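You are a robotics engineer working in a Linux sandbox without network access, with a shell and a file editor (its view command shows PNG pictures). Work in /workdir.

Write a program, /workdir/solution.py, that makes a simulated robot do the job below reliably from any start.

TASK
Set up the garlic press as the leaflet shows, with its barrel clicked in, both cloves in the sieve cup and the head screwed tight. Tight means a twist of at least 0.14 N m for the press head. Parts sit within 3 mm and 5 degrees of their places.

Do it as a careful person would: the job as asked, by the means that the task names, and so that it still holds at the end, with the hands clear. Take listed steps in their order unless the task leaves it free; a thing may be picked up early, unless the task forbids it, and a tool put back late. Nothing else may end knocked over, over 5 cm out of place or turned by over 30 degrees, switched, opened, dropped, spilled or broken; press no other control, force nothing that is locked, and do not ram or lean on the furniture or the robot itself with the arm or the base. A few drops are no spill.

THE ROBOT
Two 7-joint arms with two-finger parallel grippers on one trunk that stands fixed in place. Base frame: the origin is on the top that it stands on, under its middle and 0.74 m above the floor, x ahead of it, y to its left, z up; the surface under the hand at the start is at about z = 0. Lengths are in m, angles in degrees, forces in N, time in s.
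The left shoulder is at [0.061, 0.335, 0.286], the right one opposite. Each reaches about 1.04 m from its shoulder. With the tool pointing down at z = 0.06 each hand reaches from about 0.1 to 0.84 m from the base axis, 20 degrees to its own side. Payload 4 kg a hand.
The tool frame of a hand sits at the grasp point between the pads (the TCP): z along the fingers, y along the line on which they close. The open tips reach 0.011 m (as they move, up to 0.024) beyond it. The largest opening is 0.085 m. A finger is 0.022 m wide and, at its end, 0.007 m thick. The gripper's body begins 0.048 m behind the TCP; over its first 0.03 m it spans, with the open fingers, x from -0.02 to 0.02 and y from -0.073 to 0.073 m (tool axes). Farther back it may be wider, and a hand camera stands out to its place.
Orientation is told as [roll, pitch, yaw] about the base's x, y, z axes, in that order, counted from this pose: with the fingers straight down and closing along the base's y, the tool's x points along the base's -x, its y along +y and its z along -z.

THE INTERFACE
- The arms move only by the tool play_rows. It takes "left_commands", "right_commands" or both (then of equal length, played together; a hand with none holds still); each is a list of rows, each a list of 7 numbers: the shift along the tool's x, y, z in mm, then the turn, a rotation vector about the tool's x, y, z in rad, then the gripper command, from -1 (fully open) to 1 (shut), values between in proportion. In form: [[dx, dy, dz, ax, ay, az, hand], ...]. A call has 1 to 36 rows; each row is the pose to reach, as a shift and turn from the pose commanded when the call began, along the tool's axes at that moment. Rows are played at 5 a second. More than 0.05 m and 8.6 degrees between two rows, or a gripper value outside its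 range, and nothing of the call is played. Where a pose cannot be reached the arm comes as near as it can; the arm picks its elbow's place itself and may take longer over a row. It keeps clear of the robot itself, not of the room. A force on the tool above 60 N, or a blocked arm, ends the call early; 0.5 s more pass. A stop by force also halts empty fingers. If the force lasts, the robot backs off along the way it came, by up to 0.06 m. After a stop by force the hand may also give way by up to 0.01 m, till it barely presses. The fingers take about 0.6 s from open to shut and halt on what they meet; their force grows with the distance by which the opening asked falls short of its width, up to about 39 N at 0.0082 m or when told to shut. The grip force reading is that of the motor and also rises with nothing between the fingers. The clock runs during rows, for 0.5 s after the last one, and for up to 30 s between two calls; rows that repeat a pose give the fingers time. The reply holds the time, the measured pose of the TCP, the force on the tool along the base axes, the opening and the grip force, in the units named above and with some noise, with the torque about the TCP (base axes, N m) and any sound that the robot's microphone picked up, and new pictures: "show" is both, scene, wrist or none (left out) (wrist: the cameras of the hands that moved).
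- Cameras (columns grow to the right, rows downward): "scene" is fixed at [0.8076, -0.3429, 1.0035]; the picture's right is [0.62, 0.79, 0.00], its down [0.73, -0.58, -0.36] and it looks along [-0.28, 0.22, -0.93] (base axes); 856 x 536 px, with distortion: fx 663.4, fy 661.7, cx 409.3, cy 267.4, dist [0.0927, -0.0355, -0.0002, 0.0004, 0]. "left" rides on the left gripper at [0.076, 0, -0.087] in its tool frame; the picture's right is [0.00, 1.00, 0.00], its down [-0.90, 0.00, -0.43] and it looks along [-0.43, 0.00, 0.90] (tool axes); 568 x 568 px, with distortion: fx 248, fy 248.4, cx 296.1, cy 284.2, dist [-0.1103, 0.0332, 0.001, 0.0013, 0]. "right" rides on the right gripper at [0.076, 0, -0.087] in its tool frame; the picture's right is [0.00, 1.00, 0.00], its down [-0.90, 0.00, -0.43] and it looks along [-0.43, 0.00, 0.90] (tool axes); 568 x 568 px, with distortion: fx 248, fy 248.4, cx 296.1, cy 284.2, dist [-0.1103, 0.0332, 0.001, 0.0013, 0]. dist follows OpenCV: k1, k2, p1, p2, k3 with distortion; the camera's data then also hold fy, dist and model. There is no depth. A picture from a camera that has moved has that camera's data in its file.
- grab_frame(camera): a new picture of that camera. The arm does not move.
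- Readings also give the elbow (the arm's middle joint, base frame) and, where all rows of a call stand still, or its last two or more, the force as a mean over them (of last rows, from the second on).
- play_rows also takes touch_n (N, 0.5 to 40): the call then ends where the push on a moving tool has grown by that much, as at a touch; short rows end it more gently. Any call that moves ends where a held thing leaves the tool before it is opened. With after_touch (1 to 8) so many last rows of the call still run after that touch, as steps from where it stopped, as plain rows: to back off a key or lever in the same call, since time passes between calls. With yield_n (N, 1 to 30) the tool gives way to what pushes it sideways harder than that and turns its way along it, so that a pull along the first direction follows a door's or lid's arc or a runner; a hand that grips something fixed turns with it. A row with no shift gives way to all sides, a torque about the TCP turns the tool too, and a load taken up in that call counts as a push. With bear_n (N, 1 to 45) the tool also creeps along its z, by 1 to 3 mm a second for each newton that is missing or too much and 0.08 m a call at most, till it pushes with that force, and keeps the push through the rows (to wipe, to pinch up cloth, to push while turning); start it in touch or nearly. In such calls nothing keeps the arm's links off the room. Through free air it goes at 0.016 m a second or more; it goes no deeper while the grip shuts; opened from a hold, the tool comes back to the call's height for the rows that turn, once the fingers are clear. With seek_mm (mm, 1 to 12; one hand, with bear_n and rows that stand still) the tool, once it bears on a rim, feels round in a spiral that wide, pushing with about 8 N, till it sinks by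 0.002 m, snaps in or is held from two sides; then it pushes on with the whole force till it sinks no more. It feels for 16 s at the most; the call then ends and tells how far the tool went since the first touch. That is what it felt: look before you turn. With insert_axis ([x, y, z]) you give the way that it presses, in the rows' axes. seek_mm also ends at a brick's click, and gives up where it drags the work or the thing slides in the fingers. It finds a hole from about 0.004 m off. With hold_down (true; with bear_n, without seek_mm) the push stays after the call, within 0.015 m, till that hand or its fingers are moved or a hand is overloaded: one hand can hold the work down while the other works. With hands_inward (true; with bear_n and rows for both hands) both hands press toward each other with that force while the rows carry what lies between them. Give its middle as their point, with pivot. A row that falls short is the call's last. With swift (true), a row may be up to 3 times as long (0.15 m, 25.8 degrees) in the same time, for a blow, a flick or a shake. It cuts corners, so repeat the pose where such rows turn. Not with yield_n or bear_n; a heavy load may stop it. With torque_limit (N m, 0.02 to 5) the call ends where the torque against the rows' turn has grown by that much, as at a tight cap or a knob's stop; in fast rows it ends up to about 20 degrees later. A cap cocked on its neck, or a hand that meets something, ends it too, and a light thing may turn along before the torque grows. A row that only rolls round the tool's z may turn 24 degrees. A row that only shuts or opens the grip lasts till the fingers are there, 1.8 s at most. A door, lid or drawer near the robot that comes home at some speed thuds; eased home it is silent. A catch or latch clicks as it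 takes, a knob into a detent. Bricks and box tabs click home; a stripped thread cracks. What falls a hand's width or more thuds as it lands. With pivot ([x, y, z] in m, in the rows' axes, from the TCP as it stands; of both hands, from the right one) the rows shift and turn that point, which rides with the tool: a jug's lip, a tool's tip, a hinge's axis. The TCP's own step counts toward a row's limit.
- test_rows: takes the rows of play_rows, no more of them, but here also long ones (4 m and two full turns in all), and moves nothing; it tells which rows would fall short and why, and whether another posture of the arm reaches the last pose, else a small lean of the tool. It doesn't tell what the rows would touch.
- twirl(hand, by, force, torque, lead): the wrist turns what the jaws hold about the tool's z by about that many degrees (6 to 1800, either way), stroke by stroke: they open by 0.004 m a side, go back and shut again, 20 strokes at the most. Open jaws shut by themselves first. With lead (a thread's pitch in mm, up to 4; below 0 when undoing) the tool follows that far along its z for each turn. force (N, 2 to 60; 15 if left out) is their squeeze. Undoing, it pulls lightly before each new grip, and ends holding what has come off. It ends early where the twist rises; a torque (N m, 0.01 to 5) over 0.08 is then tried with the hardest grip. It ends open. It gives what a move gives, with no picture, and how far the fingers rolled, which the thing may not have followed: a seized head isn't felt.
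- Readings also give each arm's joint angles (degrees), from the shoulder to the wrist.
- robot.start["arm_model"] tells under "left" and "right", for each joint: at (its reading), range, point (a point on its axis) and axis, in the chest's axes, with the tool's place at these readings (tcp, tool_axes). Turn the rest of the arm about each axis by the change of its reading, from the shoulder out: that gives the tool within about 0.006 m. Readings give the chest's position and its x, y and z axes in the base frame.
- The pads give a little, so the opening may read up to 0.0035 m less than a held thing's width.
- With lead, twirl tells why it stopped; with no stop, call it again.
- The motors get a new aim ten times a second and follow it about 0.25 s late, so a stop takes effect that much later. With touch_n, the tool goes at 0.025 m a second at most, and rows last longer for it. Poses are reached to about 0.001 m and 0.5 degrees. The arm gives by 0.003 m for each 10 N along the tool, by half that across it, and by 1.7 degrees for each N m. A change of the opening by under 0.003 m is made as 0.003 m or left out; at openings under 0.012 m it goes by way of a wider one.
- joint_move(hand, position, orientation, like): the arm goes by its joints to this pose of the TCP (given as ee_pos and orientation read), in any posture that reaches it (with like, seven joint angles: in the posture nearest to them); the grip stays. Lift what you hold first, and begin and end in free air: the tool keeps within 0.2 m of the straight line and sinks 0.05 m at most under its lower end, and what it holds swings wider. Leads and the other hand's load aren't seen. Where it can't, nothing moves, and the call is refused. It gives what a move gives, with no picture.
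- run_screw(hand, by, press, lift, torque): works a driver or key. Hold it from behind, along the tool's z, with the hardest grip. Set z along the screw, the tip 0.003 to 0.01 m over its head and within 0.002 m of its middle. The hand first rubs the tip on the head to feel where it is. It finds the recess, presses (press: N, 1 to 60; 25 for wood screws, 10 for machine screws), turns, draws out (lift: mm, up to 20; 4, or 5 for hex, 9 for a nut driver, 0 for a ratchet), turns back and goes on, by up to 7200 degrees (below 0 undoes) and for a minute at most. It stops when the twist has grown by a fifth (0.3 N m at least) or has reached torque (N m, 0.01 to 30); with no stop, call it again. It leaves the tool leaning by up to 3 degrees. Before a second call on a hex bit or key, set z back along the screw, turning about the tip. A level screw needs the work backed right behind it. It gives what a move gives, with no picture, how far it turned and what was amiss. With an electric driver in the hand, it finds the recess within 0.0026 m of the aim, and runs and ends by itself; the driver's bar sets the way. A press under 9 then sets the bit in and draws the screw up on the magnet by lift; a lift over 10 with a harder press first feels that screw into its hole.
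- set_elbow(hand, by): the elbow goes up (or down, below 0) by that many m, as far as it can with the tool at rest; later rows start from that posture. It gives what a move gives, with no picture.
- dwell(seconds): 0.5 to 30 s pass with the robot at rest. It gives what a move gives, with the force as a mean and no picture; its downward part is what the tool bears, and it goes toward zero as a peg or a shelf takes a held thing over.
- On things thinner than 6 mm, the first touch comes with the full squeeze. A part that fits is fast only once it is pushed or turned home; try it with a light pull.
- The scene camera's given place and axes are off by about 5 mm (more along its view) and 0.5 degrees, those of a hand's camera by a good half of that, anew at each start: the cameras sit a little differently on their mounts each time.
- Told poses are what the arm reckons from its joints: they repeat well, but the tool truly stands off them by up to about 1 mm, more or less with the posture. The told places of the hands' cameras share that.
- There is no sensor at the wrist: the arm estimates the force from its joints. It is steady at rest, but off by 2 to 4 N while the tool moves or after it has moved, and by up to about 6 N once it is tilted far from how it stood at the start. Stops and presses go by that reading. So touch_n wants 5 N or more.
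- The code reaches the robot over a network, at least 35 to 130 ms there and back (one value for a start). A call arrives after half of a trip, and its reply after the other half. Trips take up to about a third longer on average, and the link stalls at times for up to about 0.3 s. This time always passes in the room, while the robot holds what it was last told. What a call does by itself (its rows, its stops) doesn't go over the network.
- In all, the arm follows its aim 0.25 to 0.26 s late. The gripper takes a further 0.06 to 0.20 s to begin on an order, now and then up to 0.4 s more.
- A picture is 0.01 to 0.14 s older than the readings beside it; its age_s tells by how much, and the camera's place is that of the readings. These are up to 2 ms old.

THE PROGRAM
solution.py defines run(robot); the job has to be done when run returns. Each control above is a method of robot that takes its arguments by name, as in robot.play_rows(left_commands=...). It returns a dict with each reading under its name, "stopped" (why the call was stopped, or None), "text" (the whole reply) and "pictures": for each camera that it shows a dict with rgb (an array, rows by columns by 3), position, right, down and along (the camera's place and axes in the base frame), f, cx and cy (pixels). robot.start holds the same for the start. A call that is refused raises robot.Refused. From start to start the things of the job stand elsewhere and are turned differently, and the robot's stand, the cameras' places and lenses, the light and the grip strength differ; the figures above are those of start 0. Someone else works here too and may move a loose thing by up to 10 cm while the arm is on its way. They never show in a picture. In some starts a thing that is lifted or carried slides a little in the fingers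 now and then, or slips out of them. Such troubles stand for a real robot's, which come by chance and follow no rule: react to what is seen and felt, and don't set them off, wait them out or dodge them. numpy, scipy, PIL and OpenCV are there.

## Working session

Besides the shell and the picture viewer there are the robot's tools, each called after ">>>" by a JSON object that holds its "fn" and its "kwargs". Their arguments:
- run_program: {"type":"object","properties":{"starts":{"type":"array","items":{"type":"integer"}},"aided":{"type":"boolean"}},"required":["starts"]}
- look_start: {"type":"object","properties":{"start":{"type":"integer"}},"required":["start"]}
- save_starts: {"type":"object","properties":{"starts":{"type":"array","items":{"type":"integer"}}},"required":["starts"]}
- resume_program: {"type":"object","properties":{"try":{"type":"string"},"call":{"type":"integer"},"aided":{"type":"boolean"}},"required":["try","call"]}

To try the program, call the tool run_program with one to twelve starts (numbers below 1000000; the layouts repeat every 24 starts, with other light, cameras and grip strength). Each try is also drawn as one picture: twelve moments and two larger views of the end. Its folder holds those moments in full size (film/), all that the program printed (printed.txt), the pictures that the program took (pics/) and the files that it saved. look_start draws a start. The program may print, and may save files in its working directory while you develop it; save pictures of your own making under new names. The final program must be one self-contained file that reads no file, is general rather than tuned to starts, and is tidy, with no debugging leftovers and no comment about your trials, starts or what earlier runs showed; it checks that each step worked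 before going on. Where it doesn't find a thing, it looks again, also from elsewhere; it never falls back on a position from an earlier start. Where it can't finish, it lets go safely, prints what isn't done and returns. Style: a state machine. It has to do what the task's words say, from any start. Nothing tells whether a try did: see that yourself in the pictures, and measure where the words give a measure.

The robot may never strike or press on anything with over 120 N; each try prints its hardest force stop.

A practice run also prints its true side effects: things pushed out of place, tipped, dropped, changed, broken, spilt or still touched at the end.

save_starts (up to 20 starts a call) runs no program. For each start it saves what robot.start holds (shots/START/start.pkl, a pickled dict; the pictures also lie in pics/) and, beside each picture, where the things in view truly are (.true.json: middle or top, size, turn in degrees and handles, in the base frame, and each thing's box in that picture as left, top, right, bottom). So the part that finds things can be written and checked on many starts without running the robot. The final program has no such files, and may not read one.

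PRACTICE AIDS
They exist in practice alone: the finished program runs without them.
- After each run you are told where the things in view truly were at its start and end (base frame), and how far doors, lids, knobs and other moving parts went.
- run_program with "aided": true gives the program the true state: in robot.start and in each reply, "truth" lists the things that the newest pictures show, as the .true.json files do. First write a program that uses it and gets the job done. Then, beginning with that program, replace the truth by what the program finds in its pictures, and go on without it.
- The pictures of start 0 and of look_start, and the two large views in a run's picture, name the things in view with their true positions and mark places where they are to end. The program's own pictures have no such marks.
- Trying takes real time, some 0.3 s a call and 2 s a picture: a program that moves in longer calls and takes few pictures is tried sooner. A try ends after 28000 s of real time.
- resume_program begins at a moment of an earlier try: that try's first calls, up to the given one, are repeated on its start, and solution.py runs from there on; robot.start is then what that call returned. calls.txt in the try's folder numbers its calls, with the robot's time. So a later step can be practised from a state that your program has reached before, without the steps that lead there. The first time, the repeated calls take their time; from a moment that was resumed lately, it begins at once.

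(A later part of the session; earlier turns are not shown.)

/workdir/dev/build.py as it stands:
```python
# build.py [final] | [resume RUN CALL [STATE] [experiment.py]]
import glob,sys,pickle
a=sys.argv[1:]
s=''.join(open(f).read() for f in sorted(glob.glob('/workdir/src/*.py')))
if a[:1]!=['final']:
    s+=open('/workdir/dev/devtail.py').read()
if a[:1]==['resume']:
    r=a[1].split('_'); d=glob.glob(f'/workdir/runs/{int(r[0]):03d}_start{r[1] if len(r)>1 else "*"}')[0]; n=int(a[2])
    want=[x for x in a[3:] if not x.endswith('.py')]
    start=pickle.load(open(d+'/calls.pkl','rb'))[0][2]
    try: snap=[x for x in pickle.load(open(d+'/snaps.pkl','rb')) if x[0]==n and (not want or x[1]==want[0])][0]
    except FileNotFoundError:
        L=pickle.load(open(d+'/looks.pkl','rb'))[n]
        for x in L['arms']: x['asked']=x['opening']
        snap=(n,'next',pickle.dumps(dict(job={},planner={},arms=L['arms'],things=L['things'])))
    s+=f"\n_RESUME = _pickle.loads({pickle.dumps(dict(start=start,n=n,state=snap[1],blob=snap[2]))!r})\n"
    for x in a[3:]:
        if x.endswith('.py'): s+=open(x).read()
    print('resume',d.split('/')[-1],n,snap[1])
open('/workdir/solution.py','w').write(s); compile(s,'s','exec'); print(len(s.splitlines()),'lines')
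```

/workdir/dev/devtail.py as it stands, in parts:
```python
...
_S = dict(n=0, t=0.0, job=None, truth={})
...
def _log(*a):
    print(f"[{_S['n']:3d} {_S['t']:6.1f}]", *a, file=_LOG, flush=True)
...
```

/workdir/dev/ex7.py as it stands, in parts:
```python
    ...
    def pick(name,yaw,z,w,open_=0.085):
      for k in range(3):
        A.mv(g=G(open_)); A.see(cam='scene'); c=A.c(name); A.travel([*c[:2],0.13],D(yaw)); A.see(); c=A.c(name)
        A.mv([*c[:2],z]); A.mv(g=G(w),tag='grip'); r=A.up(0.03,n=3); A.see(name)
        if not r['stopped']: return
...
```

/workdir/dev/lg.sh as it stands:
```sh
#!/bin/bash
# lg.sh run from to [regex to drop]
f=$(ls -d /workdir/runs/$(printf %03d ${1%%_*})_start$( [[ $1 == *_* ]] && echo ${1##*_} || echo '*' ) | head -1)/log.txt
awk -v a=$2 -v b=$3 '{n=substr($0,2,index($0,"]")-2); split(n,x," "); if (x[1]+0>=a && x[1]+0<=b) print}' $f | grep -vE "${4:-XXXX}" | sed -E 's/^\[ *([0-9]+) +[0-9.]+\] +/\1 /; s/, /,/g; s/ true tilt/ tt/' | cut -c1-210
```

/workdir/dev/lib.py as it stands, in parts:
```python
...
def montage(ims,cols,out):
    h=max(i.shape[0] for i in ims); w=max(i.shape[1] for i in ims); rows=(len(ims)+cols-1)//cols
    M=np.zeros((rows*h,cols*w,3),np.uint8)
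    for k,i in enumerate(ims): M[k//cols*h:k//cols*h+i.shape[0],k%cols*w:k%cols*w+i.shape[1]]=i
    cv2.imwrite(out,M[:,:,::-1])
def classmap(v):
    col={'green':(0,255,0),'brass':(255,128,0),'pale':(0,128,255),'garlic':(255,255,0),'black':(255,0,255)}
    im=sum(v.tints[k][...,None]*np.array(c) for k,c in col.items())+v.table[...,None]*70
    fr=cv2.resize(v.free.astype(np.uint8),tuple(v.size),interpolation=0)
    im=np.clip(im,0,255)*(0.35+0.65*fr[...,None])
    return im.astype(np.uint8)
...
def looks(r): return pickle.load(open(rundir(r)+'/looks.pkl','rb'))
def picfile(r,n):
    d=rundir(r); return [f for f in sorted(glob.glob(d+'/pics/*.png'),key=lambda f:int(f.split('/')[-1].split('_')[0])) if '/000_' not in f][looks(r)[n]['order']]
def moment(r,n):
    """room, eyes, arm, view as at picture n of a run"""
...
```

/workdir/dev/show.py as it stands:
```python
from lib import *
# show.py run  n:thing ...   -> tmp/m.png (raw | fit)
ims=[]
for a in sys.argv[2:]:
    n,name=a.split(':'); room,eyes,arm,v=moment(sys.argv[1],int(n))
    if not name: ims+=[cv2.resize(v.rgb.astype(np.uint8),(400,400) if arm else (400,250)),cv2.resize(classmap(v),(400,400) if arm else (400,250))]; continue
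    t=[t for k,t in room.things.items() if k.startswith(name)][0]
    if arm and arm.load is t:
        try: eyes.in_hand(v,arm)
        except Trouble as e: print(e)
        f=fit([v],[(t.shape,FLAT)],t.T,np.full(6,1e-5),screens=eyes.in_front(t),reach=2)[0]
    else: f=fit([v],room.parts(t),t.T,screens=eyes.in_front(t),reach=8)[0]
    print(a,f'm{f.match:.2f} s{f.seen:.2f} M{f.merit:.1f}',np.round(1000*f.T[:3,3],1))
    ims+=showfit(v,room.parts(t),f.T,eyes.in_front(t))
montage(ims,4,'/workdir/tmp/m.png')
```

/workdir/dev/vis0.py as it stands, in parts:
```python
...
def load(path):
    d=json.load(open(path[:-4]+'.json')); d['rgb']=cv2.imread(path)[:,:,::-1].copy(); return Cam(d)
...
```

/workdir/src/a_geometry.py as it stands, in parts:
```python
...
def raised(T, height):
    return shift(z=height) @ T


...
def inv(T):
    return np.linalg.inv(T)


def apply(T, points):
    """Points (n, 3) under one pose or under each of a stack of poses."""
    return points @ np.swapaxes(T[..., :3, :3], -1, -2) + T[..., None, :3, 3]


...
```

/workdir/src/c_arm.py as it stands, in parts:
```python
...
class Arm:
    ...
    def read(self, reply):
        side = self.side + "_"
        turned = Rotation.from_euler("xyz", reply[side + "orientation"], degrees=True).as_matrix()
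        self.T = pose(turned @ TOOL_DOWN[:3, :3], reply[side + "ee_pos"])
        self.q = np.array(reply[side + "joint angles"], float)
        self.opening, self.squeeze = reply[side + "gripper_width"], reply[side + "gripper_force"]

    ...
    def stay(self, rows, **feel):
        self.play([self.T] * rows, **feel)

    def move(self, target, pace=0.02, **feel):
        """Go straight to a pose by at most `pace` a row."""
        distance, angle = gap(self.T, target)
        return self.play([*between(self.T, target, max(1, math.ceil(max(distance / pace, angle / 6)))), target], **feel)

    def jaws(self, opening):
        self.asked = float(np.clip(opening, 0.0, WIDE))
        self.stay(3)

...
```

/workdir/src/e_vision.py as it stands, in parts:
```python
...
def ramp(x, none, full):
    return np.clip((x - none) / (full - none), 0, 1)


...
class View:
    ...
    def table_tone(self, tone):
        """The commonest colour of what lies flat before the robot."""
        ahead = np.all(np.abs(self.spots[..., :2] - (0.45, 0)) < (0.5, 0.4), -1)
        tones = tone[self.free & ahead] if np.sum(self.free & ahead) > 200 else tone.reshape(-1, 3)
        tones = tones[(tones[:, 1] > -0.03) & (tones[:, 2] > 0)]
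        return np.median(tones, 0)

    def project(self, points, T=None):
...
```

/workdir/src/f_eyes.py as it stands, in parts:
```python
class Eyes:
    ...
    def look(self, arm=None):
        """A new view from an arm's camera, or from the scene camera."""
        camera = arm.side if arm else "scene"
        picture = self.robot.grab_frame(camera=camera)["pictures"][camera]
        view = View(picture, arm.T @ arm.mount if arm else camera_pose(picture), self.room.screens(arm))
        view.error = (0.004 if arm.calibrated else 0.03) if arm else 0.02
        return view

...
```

```bash
cd /workdir; dev/lg.sh 22 0 148 'follow (stand|head|saucer|second)'; python dev/show.py 22 141: 141:sieve 135: 137:
```

```text
117 STATE NEXT 
117 STATE PLAN first clove
117 plan right w14 a0 tilt0 c1.4+1.2 SEAT (453.2,-216.0,122.0) lean0.0 yaw-139.6
117 STATE APPROACH first clove
118 joint r 0  [346.5,-108.2,161.9] [1.3,-0.5,-107.8] F [0.5,0.5,-0.5] Mz -0.06 w 0.0849 0.1 q7 21.8 
119 joint r 0  [289.2,-35.1,120.3] [0.1,-0.1,-70.8] F [0.9,0.6,-0.1] Mz -0.12 w 0.0849 0.1 q7 34.5 
120 play_ r 3  [289.4,-35.0,120.4] [0.1,0.0,-70.8] F [1.0,0.6,-0.2] Mz -0.13 w 0.0237 0.1 q7 34.5 
121 play_ r 2  [289.3,-34.9,121.7] [0.1,0.0,-71.3] F [0.1,-0.2,-3.1] Mz -0.15 w 0.0237 0.1 q7 34.2 
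122 pic right
122 follow first clove True m0.83 s1.00 M1.9 (289.9,-37.7,11.2) lean0.0 yaw-73.8 d0.9   ERR[ 0.9 -1.7  0.2] tt9 yaw22.0
123 play_ r 4  [288.8,-35.7,69.8] [-0.4,-0.2,-73.8] F [-0.8,0.2,-2.1] Mz -0.1 w 0.0237 0.0 q7 27.9 
124 pic right
124 follow first clove True m0.80 s1.00 M2.0 (289.1,-36.2,11.2) lean0.0 yaw-70.3 d0.8   ERR[ 0.1 -0.2  0.2] tt9 yaw22.0
125 play_ r 2  [288.5,-32.9,71.3] [0.2,0.0,-70.4] F [-0.5,-1.7,-1.8] Mz -0.07 w 0.0237 0.0 q7 29.7 
126 pic right
126 follow first clove True m0.84 s1.00 M2.0 (289.3,-36.0,11.2) lean0.0 yaw-69.7 d0.8   ERR[0.3 0.  0.2] tt9 yaw22.0
126 STATE GRASP first clove
127 play_ r 2  [288.2,-32.9,58.9] [0.2,0.0,-69.6] F [-2.9,-0.6,0.5] Mz -0.07 w 0.0237 0.1 q7 29.1 
128 play_ r 3 {'touch_n': 9} [288.3,-33.9,30.9] [-0.3,-0.1,-69.6] F [-0.2,-1.1,-1.2] Mz 0.12 w 0.0237 0.0 q7 27.0 
129 play_ r 3  [288.4,-33.9,31.1] [-0.3,-0.1,-69.6] F [-0.2,-1.1,-0.8] Mz 0.1 w 0.0145 3.6 q7 27.0 
130 play_ r 4  [288.1,-33.7,65.8] [-0.3,-0.1,-69.7] F [0.4,-0.2,-0.9] Mz -0.16 w 0.0145 4.0 q7 30.2 
130 STATE CARRY first clove
131 joint r 0  [432.8,-178.4,176.9] [1.1,-1.7,-126.5] F [-0.8,-0.7,-3.6] Mz -0.01 w 0.0145 4.3 q7 25.6 
132 joint r 0  [455.6,-214.4,168.2] [0.0,0.0,-139.9] F [0.5,1.4,0.6] Mz -0.2 w 0.0145 3.5 q7 23.5 
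132 STATE FIT first clove
133 pic right
133 in_hand [] vs nominal [ 0.7  0.   0.3 -0.   0.1 -0. ] (453.9,-215.8,148.3) lean0.1 yaw-139.9   ERR[ 0.9  0.2 -0.7] tt9 yaw-48.0
134 play_ r 3  [453.9,-213.6,156.5] [0.1,-0.1,-139.8] F [-0.2,0.6,-2.9] Mz -0.03 w 0.0145 3.4 q7 23.3 
135 pic right
135 in_hand [] vs nominal [ 0.7  0.   0.3 -0.   0.1 -0. ] (452.2,-215.1,136.6) lean0.1 yaw-139.8   ERR[ 0.2 -0.1 -0.4] tt10 yaw-48.0
136 play_ r 2  [454.9,-214.9,146.6] [0.1,-0.1,-139.8] F [0.0,-0.4,-1.7] Mz 0.08 w 0.0145 2.9 q7 23.5 
136 STATE RELEASE first clove
137 play_ r 3  [454.9,-214.8,146.6] [0.1,-0.1,-139.8] F [-0.1,-0.2,-1.7] Mz 0.07 w 0.0237 0.0 q7 23.5 
138 play_ r 4  [454.8,-214.8,206.6] [0.1,-0.1,-139.8] F [-0.1,1.2,-0.5] Mz -0.24 w 0.0237 0.0 q7 23.5 
138 STATE CHECK first clove
139 play_ r 3  [454.9,-214.8,206.4] [0.1,-0.1,-139.8] F [-0.1,1.2,-0.5] Mz -0.24 w 0.0851 0.1 q7 23.5 
140 joint r 0  [411.5,-238.7,163.5] [0.1,4.9,-149.8] F [1.2,0.4,-1.4] Mz 0.02 w 0.0851 0.0 q7 18.6 
141 pic right
141 garlic 0.026
141 TROUBLE check Trouble("the first clove doesn't sit where it should")
141 STATE RECOVER first clove
142 play_ r 3  [411.6,-238.7,163.3] [0.1,4.9,-149.7] F [1.1,0.5,-1.2] Mz 0.01 w 0.0851 0.0 q7 18.6 
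142 STATE NEXT first clove
142 STATE SEARCH first clove
143 pic right
143 search first clove LOST
144 joint r 0  [296.9,-328.7,603.9] [6.6,19.0,-160.4] F [0.4,1.6,-1.1] Mz -0.17 w 0.0851 0.1 q7 17.8 
145 pic scene
145 search first clove (407.5,-173.2,22.0) lean30.0 yaw-133.5  ERR[-43.5  46.8 -48. ] tt32 yaw-61.0
145 STATE NEXT first clove
145 STATE INSPECT first clove
146 joint r 0  [378.1,-201.8,164.8] [0.2,5.0,-135.2] F [0.2,1.1,-1.0] Mz 0.02 w 0.0851 0.1 q7 27.2 
147 pic right
147 follow first clove False m0.32 s1.00 M-0.1 (410.1,-163.8,22.0) lean30.0 yaw-134.3 d22.5   ERR[-40.9  56.2 -48. ] tt32 yaw-61.0
147 search first clove (465.5,-250.7,87.2) lean0.0 yaw177.4  ERR[ 14.5 -30.7  17.2] tt32 yaw-61.0
147 STATE NEXT first clove
147 STATE PLAN first clove
147 TROUBLE plan Trouble('no way to take the first clove')
147 STATE RECOVER first clove
148 play_ r 3  [378.1,-201.9,164.8] [0.2,5.0,-135.2] F [0.1,0.9,-0.2] Mz 0.03 w 0.0851 0.1 q7 27.2 
148 STATE NEXT first clove
148 STATE PLAN first clove
148 TROUBLE plan Trouble('no way to take the first clove')
148 STATE RECOVER first clove
141:sieve m0.25 s0.84 M-0.4 [ 458.2 -213.6   61. ]Traceback (most recent call last):
  File "/workdir/dev/show.py", line 5, in <module>
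    n,name=a.split(':'); room,eyes,arm,v=moment(sys.argv[1],int(n))
                                         ~~~~~~^^^^^^^^^^^^^^^^^^^^
  File "/workdir/dev/lib.py", line 78, in moment
    d=rundir(r); L=looks(r)[n]; st=pickle.load(open(d+'/calls.pkl','rb'))[0][2]
                   ~~~~~~~~^^^
KeyError: 137
```

View /workdir/tmp/m.png

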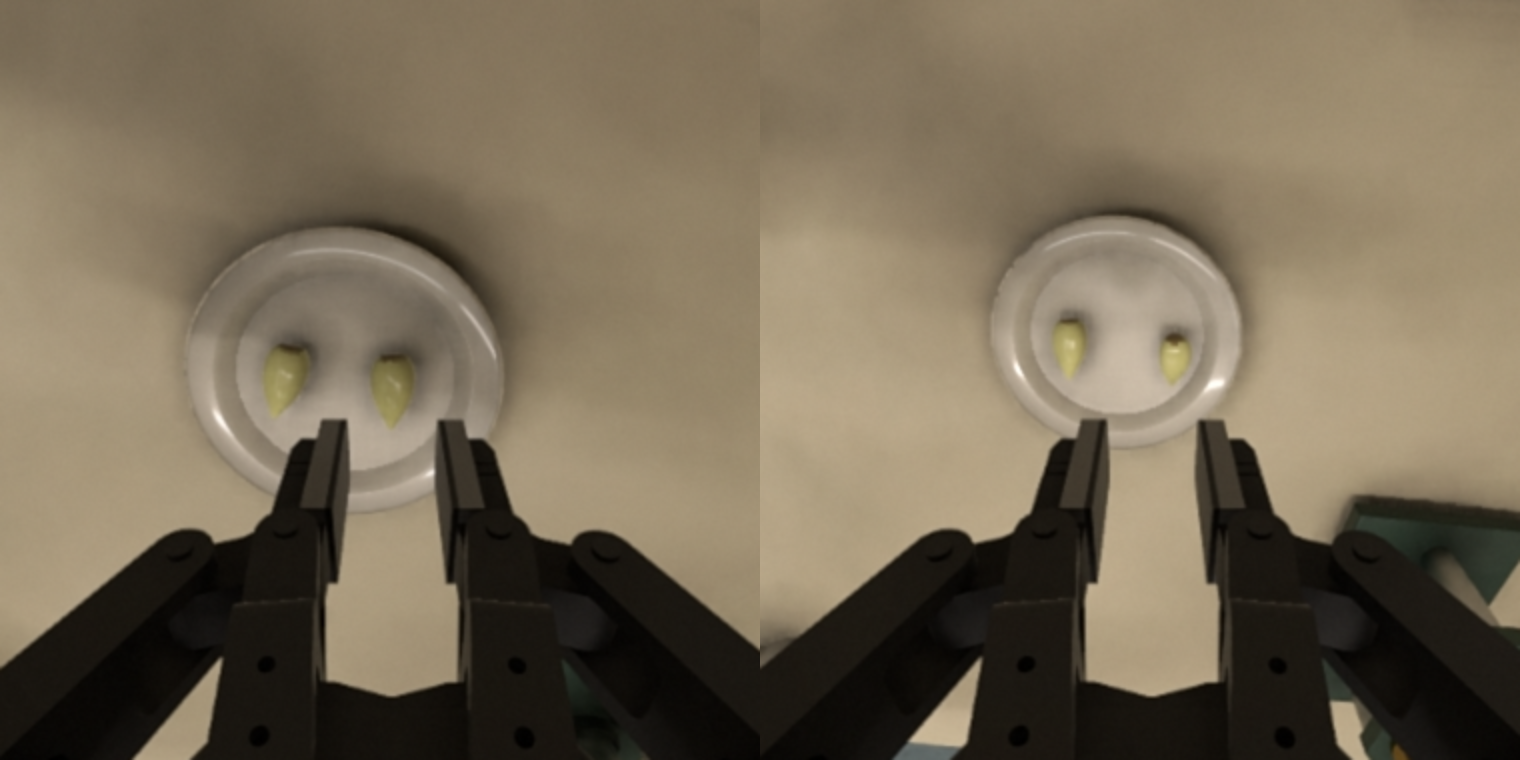

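```bash
cd /workdir; ls runs/021_start1/pics | head -50 | tr '\n' ' '; python - <<'E'
import sys; sys.path.insert(0,'dev')
from lib import *
ims=[cv2.imread(picfile(r,n))[:,:,::-1] for r,n in ((21,132),(21,134),(21,142),(22,133),(22,141),(22,147))]
montage([cv2.resize(i[230:430,200:400],None,fx=2.5,fy=2.5,interpolation=cv2.INTER_CUBIC) for i in ims[:4]]+[cv2.resize(i[60:460,100:500],None,fx=1.25,fy=1.25) for i in ims[4:]],3,'tmp/m.png')
E
```

```text
151_right.json 151_right.png 154_right.json 154_right.png 157_right.json 157_right.png 159_right.json 159_right.png 161_right.json 161_right.png 164_right.json 164_right.png 167_right.json 167_right.png 169_right.json 169_right.png 172_right.json 172_right.png 174_right.json 174_right.png 176_right.json 176_right.png 178_right.json 178_right.png 180_right.json 180_right.png 
```

View /workdir/tmp/m.png

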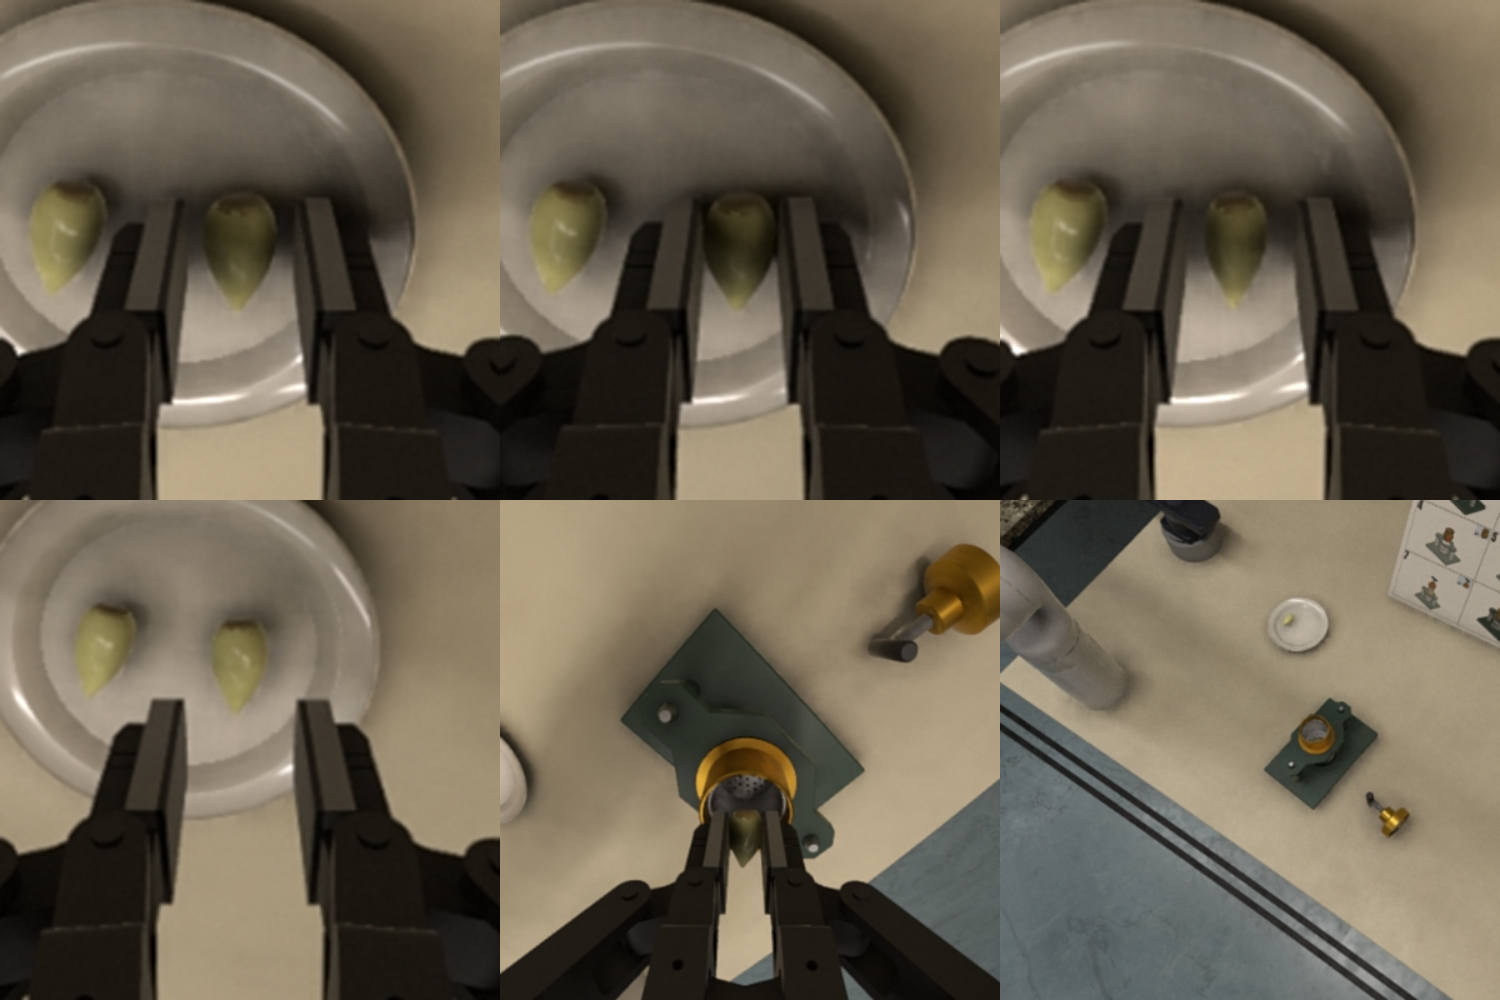

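```bash
cd /workdir; python - <<'E'
s=open('dev/lib.py').read()
s=s.replace("[looks(r)[n]['order']]","[looks(r)[n]['order']-len(looks(r))]")
open('dev/lib.py','w').write(s)
E
python - <<'E'
import sys; sys.path.insert(0,'/workdir/dev')
from lib import *
ims=[cv2.imread(picfile(r,n))[:,:,::-1] for r,n in ((21,134),(22,133),(22,141),(22,147))]
room,eyes,arm,v=moment(22,141); ims.append(classmap(v))
room,eyes,arm,v=moment(22,147); ims.append(classmap(v))
montage([cv2.resize(i[230:430,200:400] if k<2 else i[130:330,200:400],None,fx=2.5,fy=2.5,interpolation=cv2.INTER_CUBIC) for k,i in enumerate(ims)],3,'/workdir/tmp/m.png')
E
```

```text
(no output)
```

View /workdir/tmp/m.png

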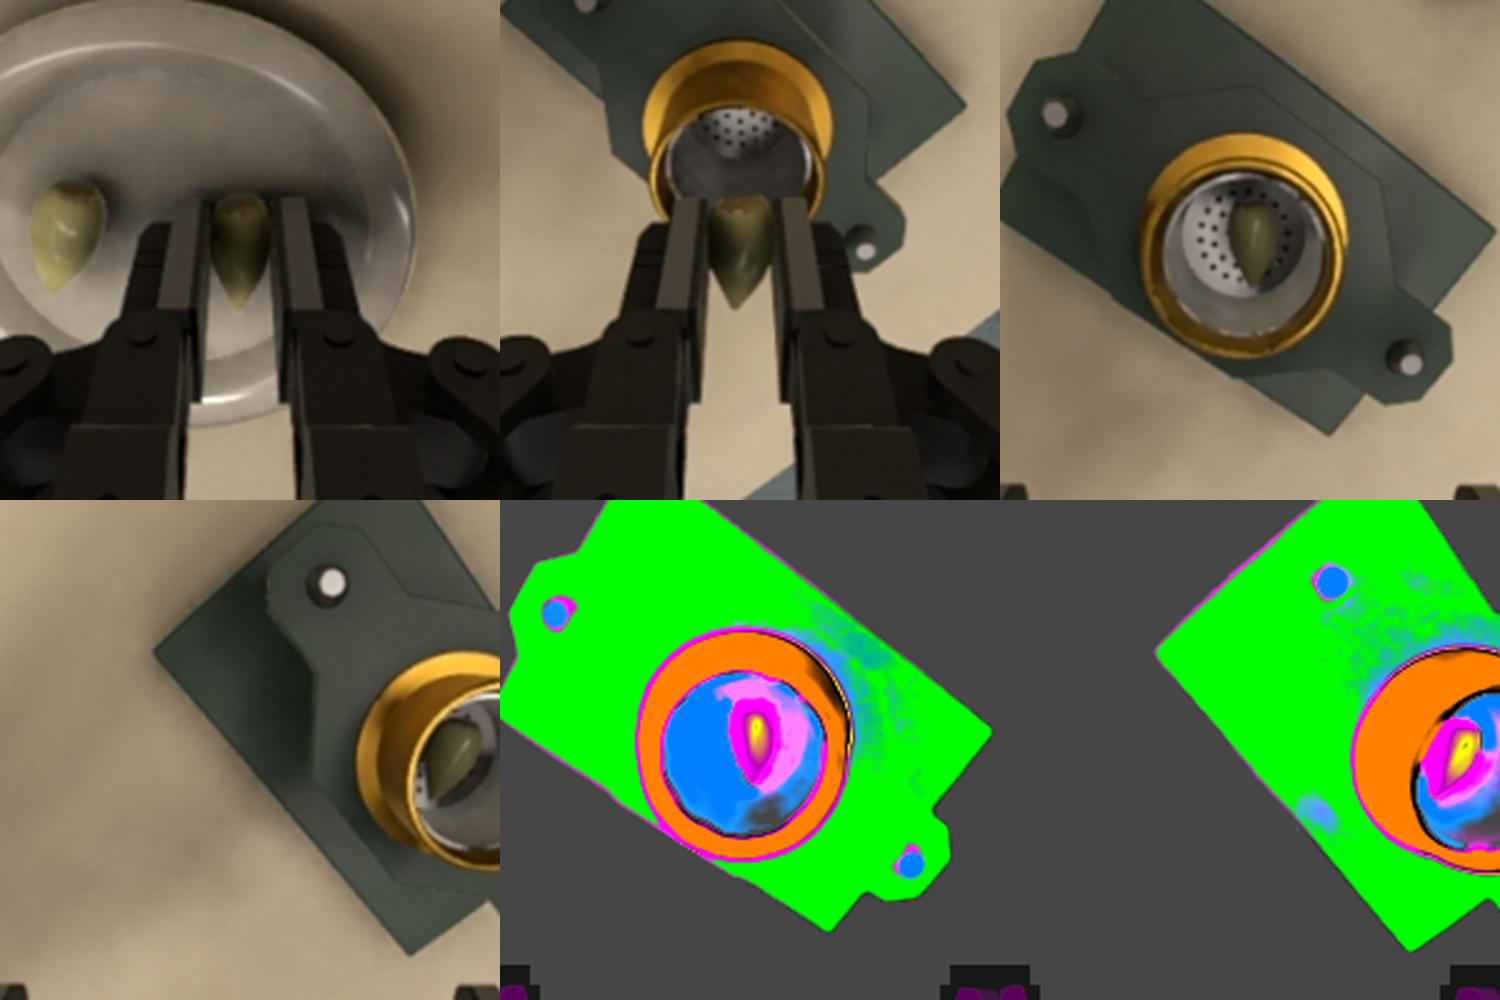

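```bash
cd /workdir; grep -h "grip0" runs/00[89]_start15/printed.txt runs/010_start15/printed.txt | cut -c1-200; cat > dev/x1.py <<'E'
def experiment(job):
    arm = job.arm = job.arms[1]; part = job.part = job.things['first clove']
    def see():
        job.eyes.look(arm); _log('   T', [(t['centre'], t['yaw'], t['tilt']) for t in _S['truth'] if 'clove' in t['name'] and t['centre'][0] > 0.27])
    arm.move(part.T @ inv(job.pick.hold), touch_n=9)
    for w in (0.012, 0.0125, 0.0115, 0.013, 0.011, 0.012, 0.0133, 0.0136, 0.014, 0.0133, 0.0125, 0.012):
        arm.jaws(w); _log('asked', w); arm.stay(3); see(); arm.jaws(0.0235)
E
python dev/build.py resume 22 126 dev/x1.py
```

```text
grip0.017 t 153.2 p [0.2624, -0.1081, 0.032] o [0.0, -0.1, -91.1] F [-1.6, 1.4, 3.7] M [-0.28, -0.15, -0.28] w 0.0168 0.1
grip0.014 t 154.3 p [0.2624, -0.108, 0.0321] o [0.0, -0.1, -91.1] F [-1.6, 1.5, 3.8] M [-0.24, -0.16, -0.29] w 0.0148 1.7
grip0.011 t 155.5 p [0.2624, -0.1081, 0.0321] o [0.0, -0.1, -91.1] F [-1.4, 1.4, 4.1] M [-0.26, -0.12, -0.3] w 0.014 15.5
grip0.008 t 175.9 p [0.4135, -0.1627, 0.1086] o [-1.3, 0.0, -92.6] F [-16.2, -0.1, 6.9] M [0.36, 0.51, -0.1] w 0.0092 8.1
grip0.0133 t 154.1 p [0.2618, -0.1078, 0.0307] o [-0.1, -0.2, -91.1] F [-0.6, 1.1, 3.8] M [-0.15, -0.09, -0.15] w 0.0143 3.1
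grip0.004 t 176.8 p [0.2999, -0.104, 0.0309] o [0.0, 0.1, -74.9] F [-1.5, -1.8, 3.3] M [0.35, -0.17, 0.05] w 0.012 29.2
resume 022_start1 126 grasp
1947 lines
```

>>> {"fn": "resume_program", "kwargs": {"try": "022_start1", "call": 126, "aided": true}}

```text
start 1: the program ran to its end; ended at 263 s after 49 calls; force stops 0; side effects: none; picture: runs/023_start1/film.png
truly, at the start (base frame, m): press stand middle [0.452, -0.216, 0.044], turned -95.0 degrees; steel catch cup middle [0.501, -0.063, 0.016], turned 105.0 degrees; press yoke middle [0.706, -0.064, 0.005], turned 47.0 degrees; steel sieve cup middle [0.85, -0.231, 0.022], turned -141.0 degrees; plump garlic clove middle [0.252, -0.045, 0.011], turned 6.0 degrees; plump garlic clove middle [0.289, -0.036, 0.011], turned 22.0 degrees; brass barrel middle [0.72, -0.248, 0.029], turned -80.0 degrees; press head middle [0.598, -0.246, 0.027], turned 102.0 degrees; leaflet middle [0.571, 0.219, 0.133], turned 5.0 degrees; white saucer middle [0.272, -0.041, 0.008], turned 13.0 degrees
truly, at the end (base frame, m): press stand middle [0.452, -0.216, 0.044], turned -95.0 degrees; steel catch cup middle [0.452, -0.216, 0.031], turned 116.0 degrees; press yoke middle [0.452, -0.216, 0.075], turned 85.0 degrees; steel sieve cup middle [0.451, -0.217, 0.083], turned -135.0 degrees; plump garlic clove middle [0.252, -0.045, 0.011], turned 6.0 degrees; plump garlic clove middle [0.289, -0.036, 0.011], turned 22.0 degrees; brass barrel middle [0.452, -0.216, 0.087], turned -96.0 degrees; press head middle [0.598, -0.246, 0.027], turned 102.0 degrees; white saucer middle [0.272, -0.041, 0.008], turned 13.0 degrees; leaflet middle [0.571, 0.219, 0.133], turned 5.0 degrees
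calls 175 robot 262s cpu 3s wall 38s
```

```bash
cd /workdir; dev/lg.sh 23 0 999 'pic right| w 0.02[34]' | sed -E 's/\[[-0-9.,]+\] F .* w / w /'
```

```text
128 play_ r 3  [288.1,-32.9,30.6]  w 0.0145 5.6 q7 26.7 
128 asked 0.012
129 play_ r 3  [288.1,-32.9,30.6]  w 0.0145 6.3 q7 26.7 
130 T [([0.289,-0.036,0.011],22.0,9)]
132 play_ r 3  [288.1,-32.9,30.5]  w 0.0145 4.9 q7 26.7 
132 asked 0.0125
133 play_ r 3  [288.1,-32.9,30.5]  w 0.0145 4.4 q7 26.7 
134 T [([0.289,-0.036,0.011],22.0,9)]
136 play_ r 3  [288.1,-33.0,30.4]  w 0.0145 6.6 q7 26.7 
136 asked 0.0115
137 play_ r 3  [288.1,-33.0,30.4]  w 0.0145 6.6 q7 26.7 
138 T [([0.289,-0.036,0.011],22.0,9)]
140 play_ r 3  [288.1,-33.0,30.5]  w 0.0136 0.1 q7 26.6 stopped in row 3 (right hand): the held thing left the tool;
140 asked 0.013
141 play_ r 3  [288.1,-33.0,30.4]  w 0.0131 0.2 q7 26.6 
142 T [([0.289,-0.036,0.011],22.0,8)]
144 play_ r 3  [288.1,-33.0,30.4]  w 0.0129 2.0 q7 26.6 stopped in row 3 (right hand): the held thing left the tool;
144 asked 0.011
145 play_ r 3  [288.1,-33.0,30.4]  w 0.0129 4.4 q7 26.6 
146 T [([0.289,-0.036,0.011],22.0,8)]
148 play_ r 3  [288.2,-33.0,30.4]  w 0.0129 1.6 q7 26.6 
148 asked 0.012
149 play_ r 3  [288.2,-33.0,30.4]  w 0.0129 1.9 q7 26.6 
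150 T [([0.289,-0.036,0.011],22.0,8)]
152 play_ r 3  [288.2,-33.0,30.4]  w 0.0136 0.1 q7 26.6 
152 asked 0.0133
153 play_ r 3  [288.1,-33.0,30.4]  w 0.0136 0.1 q7 26.6 
154 T [([0.289,-0.036,0.011],22.0,8)]
156 play_ r 3  [288.2,-33.0,30.4]  w 0.0136 0.1 q7 26.6 
156 asked 0.0136
157 play_ r 3  [288.2,-33.0,30.4]  w 0.0136 0.0 q7 26.6 
158 T [([0.289,-0.036,0.011],22.0,8)]
160 play_ r 3  [288.2,-33.0,30.4]  w 0.0145 0.1 q7 26.6 
160 asked 0.014
161 play_ r 3  [288.2,-33.0,30.4]  w 0.0145 0.0 q7 26.6 
162 T [([0.289,-0.036,0.011],22.0,8)]
164 play_ r 3  [288.1,-33.0,30.4]  w 0.0136 0.1 q7 26.6 
164 asked 0.0133
165 play_ r 3  [288.2,-33.0,30.4]  w 0.0136 0.0 q7 26.6 
166 T [([0.289,-0.036,0.011],22.0,8)]
168 play_ r 3  [288.2,-33.0,30.4]  w 0.0131 1.3 q7 26.6 
168 asked 0.0125
169 play_ r 3  [288.2,-33.0,30.4]  w 0.0131 1.2 q7 26.6 
170 T [([0.289,-0.036,0.011],22.0,8)]
172 play_ r 3  [288.2,-33.0,30.3]  w 0.0129 2.3 q7 26.6 
172 asked 0.012
173 play_ r 3  [288.2,-33.0,30.3]  w 0.0129 1.8 q7 26.6 
174 T [([0.289,-0.036,0.011],22.0,8)]
```

```bash
cd /workdir; python - <<'E'
import sys; sys.path.insert(0,'/workdir/dev')
from lib import *
ims=[cv2.imread(picfile(r,n))[:,:,::-1] for r,n in ((23,130),(23,138),(23,142),(23,162),(21,128),(21,132),(21,134),(21,137),(21,140),(21,152))]
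montage([np.clip(cv2.resize(i[290:370,255:335],None,fx=4,fy=4,interpolation=cv2.INTER_CUBIC)*1.6,0,255).astype(np.uint8) for k,i in enumerate(ims)],5,'/workdir/tmp/m.png')
C=pickle.load(open('runs/023_start1/calls.pkl','rb'))
for n in (138,142,174): print([t for t in C[n][2]['truth'] if 'clove' in t['name']][1])
print(C[140][2]['text'][-300:])
E
```

```text
{'name': 'plump garlic clove', 'centre': [0.289, -0.036, 0.011], 'size': [0.015, 0.027, 0.013], 'yaw': 22.0, 'tilt': 9, 'foot_top_z': [0.003, 0.02]}
{'name': 'plump garlic clove', 'centre': [0.289, -0.036, 0.011], 'size': [0.015, 0.027, 0.013], 'yaw': 22.0, 'tilt': 8, 'foot_top_z': [0.003, 0.02]}
{'name': 'plump garlic clove', 'centre': [0.289, -0.036, 0.011], 'size': [0.015, 0.027, 0.013], 'yaw': 22.0, 'tilt': 8, 'foot_top_z': [0.003, 0.02]}
: [0.277, -0.184, 0.6158]
right joints allow a turn about the tool's z of: [300.0, -180.0]
chest position: [-0.0001, 0.0001, 0.2857]
chest axes: [[1.0, 0.0, 0.0], [0.0, 1.0, 0.0], [0.0, 0.0, 1.0]]
stopped in row 3 (right hand): the held thing left the tool; the commanded pose is now the measured one
```

View /workdir/tmp/m.png

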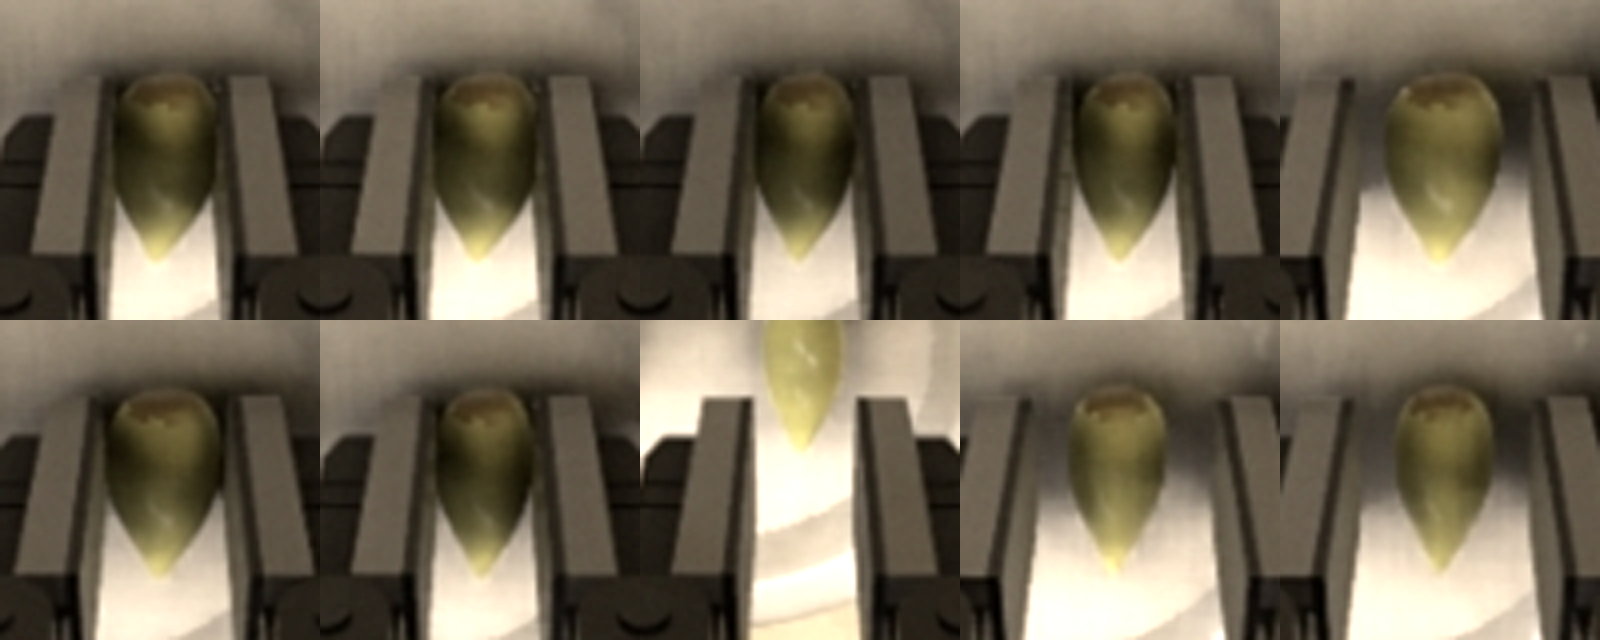

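```bash
cd /workdir; cat > dev/x1.py <<'E'
def experiment(job):
    arm = job.arm = job.arms[1]; part = job.part = job.things['first clove']
    arm.move(part.T @ inv(job.pick.hold), touch_n=9)
    for w in [0.0142] * 6 + [0.012] * 8 + [0.0138] * 4 + [0.0]:
        arm.jaws(w); _log('asked', w, arm.opening, arm.squeeze)
        if w == 0: arm.stay(15); _log('asked', w, arm.opening, arm.squeeze)
        arm.jaws(0.0235)
    job.eyes.look(arm); arm.move(raised(arm.T, 0.06))
E
python dev/build.py resume 22 126 dev/x1.py
```

```text
resume 022_start1 126 grasp
1948 lines
```

>>> {"fn": "resume_program", "kwargs": {"try": "022_start1", "call": 126, "aided": true}}

```text
start 1: the program ran to its end; ended at 269 s after 42 calls; force stops 0; side effects: none; picture: runs/024_start1/film.png
truly, at the start (base frame, m): press stand middle [0.452, -0.216, 0.044], turned -95.0 degrees; steel catch cup middle [0.501, -0.063, 0.016], turned 105.0 degrees; press yoke middle [0.706, -0.064, 0.005], turned 47.0 degrees; steel sieve cup middle [0.85, -0.231, 0.022], turned -141.0 degrees; plump garlic clove middle [0.252, -0.045, 0.011], turned 6.0 degrees; plump garlic clove middle [0.289, -0.036, 0.011], turned 22.0 degrees; brass barrel middle [0.72, -0.248, 0.029], turned -80.0 degrees; press head middle [0.598, -0.246, 0.027], turned 102.0 degrees; leaflet middle [0.571, 0.219, 0.133], turned 5.0 degrees; white saucer middle [0.272, -0.041, 0.008], turned 13.0 degrees
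truly, at the end (base frame, m): press stand middle [0.452, -0.216, 0.044], turned -95.0 degrees; steel catch cup middle [0.452, -0.216, 0.031], turned 116.0 degrees; press yoke middle [0.452, -0.216, 0.075], turned 85.0 degrees; steel sieve cup middle [0.451, -0.217, 0.083], turned -135.0 degrees; plump garlic clove middle [0.252, -0.045, 0.011], turned 6.0 degrees; plump garlic clove middle [0.289, -0.037, 0.011], turned 23.0 degrees; brass barrel middle [0.452, -0.216, 0.087], turned -96.0 degrees; press head middle [0.598, -0.246, 0.027], turned 102.0 degrees; white saucer middle [0.272, -0.041, 0.008], turned 13.0 degrees; leaflet middle [0.571, 0.219, 0.133], turned 5.0 degrees
calls 168 robot 269s cpu 1s wall 51s
```

```bash
cd /workdir; grep -E "asked|left the" runs/024_start1/log.txt | sed -E 's/play_.*stopped/stopped/' | cut -c1-100
```

```text
[128  211.9] asked 0.0142 0.0147 1.9
[130  214.6] asked 0.0142 0.0147 0.6
[132  217.7] asked 0.0142 0.0147 0.5
[134  220.6] asked 0.0142 0.0147 2.0
[136  223.5] asked 0.0142 0.0147 0.9
[138  226.2] asked 0.0142 0.0147 0.0
[140  228.9] asked 0.012 0.0145 6.8
[142  231.6] asked 0.012 0.0145 8.6
[144  234.3] asked 0.012 0.0145 8.9
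[146  237.5] asked 0.012 0.0145 7.6
[148  240.4] asked 0.012 0.0145 7.5
[150  243.1] asked 0.012 0.0145 7.7
[152  245.8] asked 0.012 0.0145 8.1
[154  248.6] asked 0.012 0.0145 7.7
[156  251.3] asked 0.0138 0.0145 2.5
[158  254.2] asked 0.0138 0.0147 1.1
[160  256.9] asked 0.0138 0.0147 2.3
[162  259.6] asked 0.0138 0.0147 0.9
[164  262.4] asked 0.0 0.0103 37.1
[165  265.9] asked 0.0 0.0103 36.7
```

```bash
cd /workdir
python - <<'E'
import sys; sys.path.insert(0,'/workdir/dev')
from lib import *
ims=[]
for r,n in ((22,141),(20,117)):
    room,eyes,arm,v=moment(r,n)
    R,G,B=np.log(cv2.GaussianBlur(v.rgb,(0,0),1.0)+8).transpose(2,0,1)
    tone=np.dstack([(R+G+B)/3,R-G,G-B]); t=tone-v.table_tone(tone[1::4,1::4])
    c=v.project(apply(room.things['sieve cup'].T,np.array([[0,0,0.008]])))[0].astype(int); print(c)
    for k in range(3): print(np.round(t[c[1],c[0]-36:c[0]+37:3,k],2))
    cut=lambda a: cv2.resize(np.clip(a[c[1]-50:c[1]+50,c[0]-50:c[0]+50],0,255).astype(np.uint8),(400,400),interpolation=0)
    ims+=[cut(v.rgb),cut(np.dstack([128+500*t[...,2]]*3)),cut(np.dstack([128+500*t[...,1]]*3)),cut(np.dstack([128+500*(t[...,2]-t[...,1])]*3))]
montage(ims,4,'/workdir/tmp/m.png')
E
```

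```text
[296 223]
[-0.97 -1.66 -0.65 -0.41 -0.33 -0.11 -0.07 -0.03 -0.06 -0.2  -0.6  -1.21 -1.   -0.8  -0.61 -0.73 -0.91 -1.07 -1.44 -1.27 -1.2  -0.84 -0.59 -0.57 -0.73]
[ 0.19  0.19 -0.   -0.04 -0.05 -0.05 -0.05 -0.05 -0.05 -0.05 -0.05 -0.03 -0.04 -0.04 -0.04 -0.04 -0.03 -0.03 -0.01 -0.03 -0.03 -0.03 -0.02  0.03  0.17]
[ 0.76  0.82 -0.08 -0.13 -0.14 -0.16 -0.16 -0.16 -0.16 -0.16 -0.11  0.16  0.22  0.19  0.12  0.18  0.19 -0.   -0.09 -0.1  -0.1  -0.11 -0.11 -0.01  0.74]
[295 225]
[-1.54 -1.6  -0.44 -0.55 -0.34 -0.19 -0.28 -0.21 -0.24 -0.08 -0.16 -0.01 -0.04 -0.04  0.03 -0.12  0.07 -0.11 -0.11 -0.65 -1.11 -1.05 -0.76 -0.32 -0.67]
[ 0.23  0.13 -0.03 -0.04 -0.05 -0.04 -0.04 -0.04 -0.04 -0.05 -0.04 -0.05 -0.05 -0.04 -0.05 -0.04 -0.05 -0.04 -0.04 -0.03  0.    0.   -0.02 -0.03  0.05]
[ 0.88  0.15 -0.13 -0.15 -0.15 -0.16 -0.16 -0.15 -0.15 -0.16 -0.16 -0.16 -0.16 -0.16 -0.16 -0.16 -0.16 -0.16 -0.16 -0.13 -0.09 -0.12 -0.14 -0.15  0.06]
```

View /workdir/tmp/m.png

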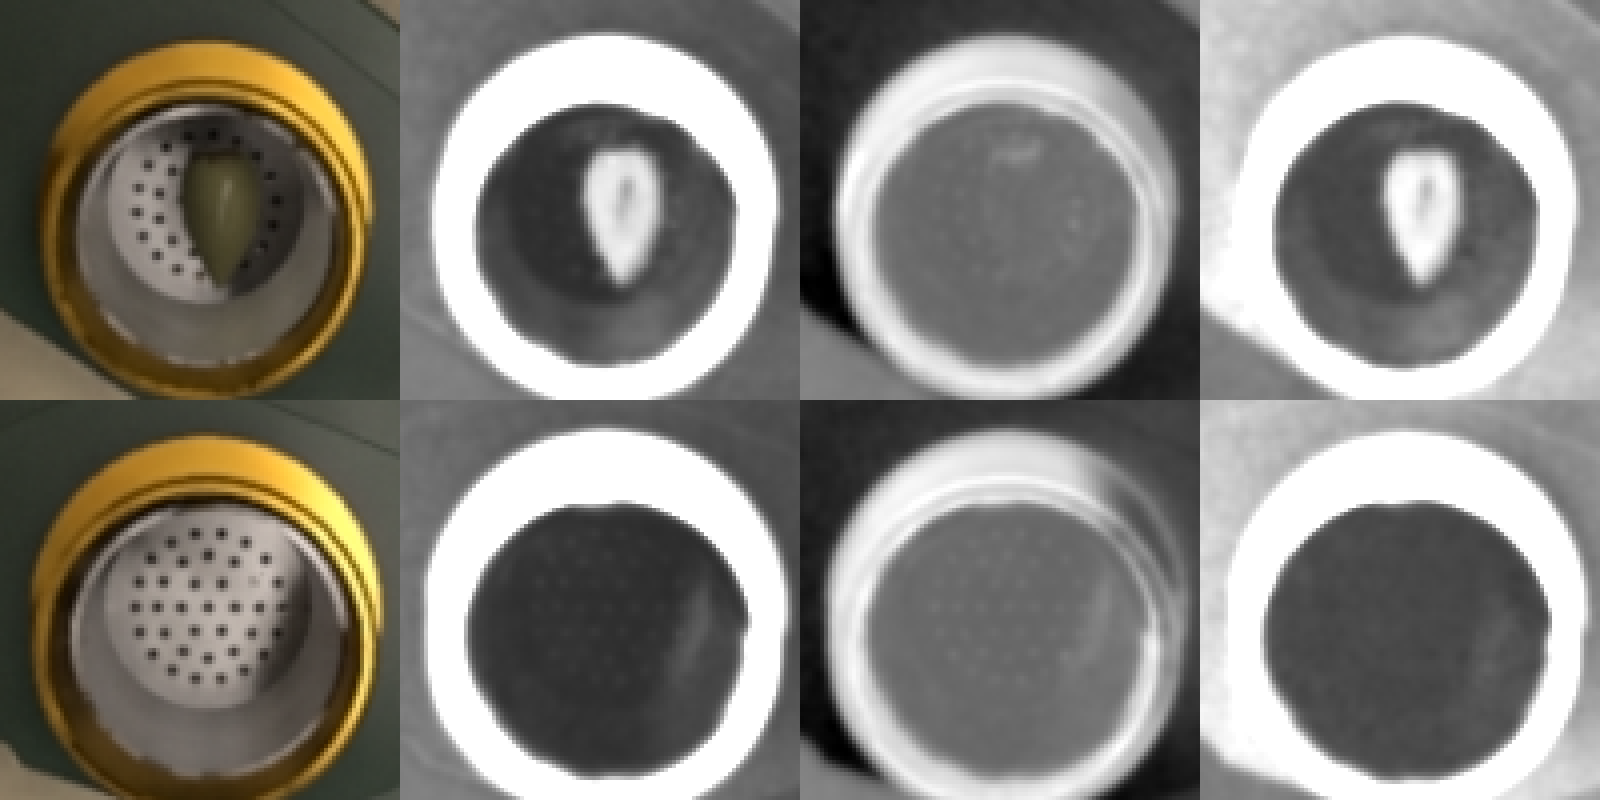

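```bash
cd /workdir; cat > dev/ed.py <<'E'
def sub(f,a,b,c=1):
    f='/workdir/'+(f if '/' in f else [x for x in __import__('glob').glob('src/*.py') if x.split('/')[1].startswith(f)][0])
    s=open(f).read(); assert s.count(a)>=1,(f,a); assert c==0 or s.count(a)==c,(f,a,s.count(a)); open(f,'w').write(s.replace(a,b))
E
python - <<'E'
import sys; sys.path.insert(0,'dev')
from ed import sub
sub('e','''        self.tints = {"green": green, "brass": brass,
''','''        olive = ramp(yellow, 0.04, 0.1) * ramp(warm, 0.03, -0.01) * (1 - green)
        self.tints = {"green": green, "brass": brass, "olive": olive, "garlic": olive * ramp(light, -0.9, -0.6),
''')
sub('e','''                      "garlic": ramp(yellow, 0.04, 0.1) * ramp(warm, 0.03, -0.01) * ramp(light, -0.9, -0.6) * (1 - green),
''','')
sub('f','''view.tints["garlic"], view.project(apply(self.room''','''view.tints["olive"], view.project(apply(self.room''')
sub('h','''        for opening in np.arange(0.013, 0.008, -0.0009):
            arm.jaws(opening)
            if arm.squeeze > 3:
''','''        for opening in (0.0138, 0.012, 0.0104):
            arm.jaws(opening)
            if arm.squeeze > 1.2:
''')
E
python dev/build.py resume 22 138
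```

```text
resume 022_start1 138 check
1940 lines
```

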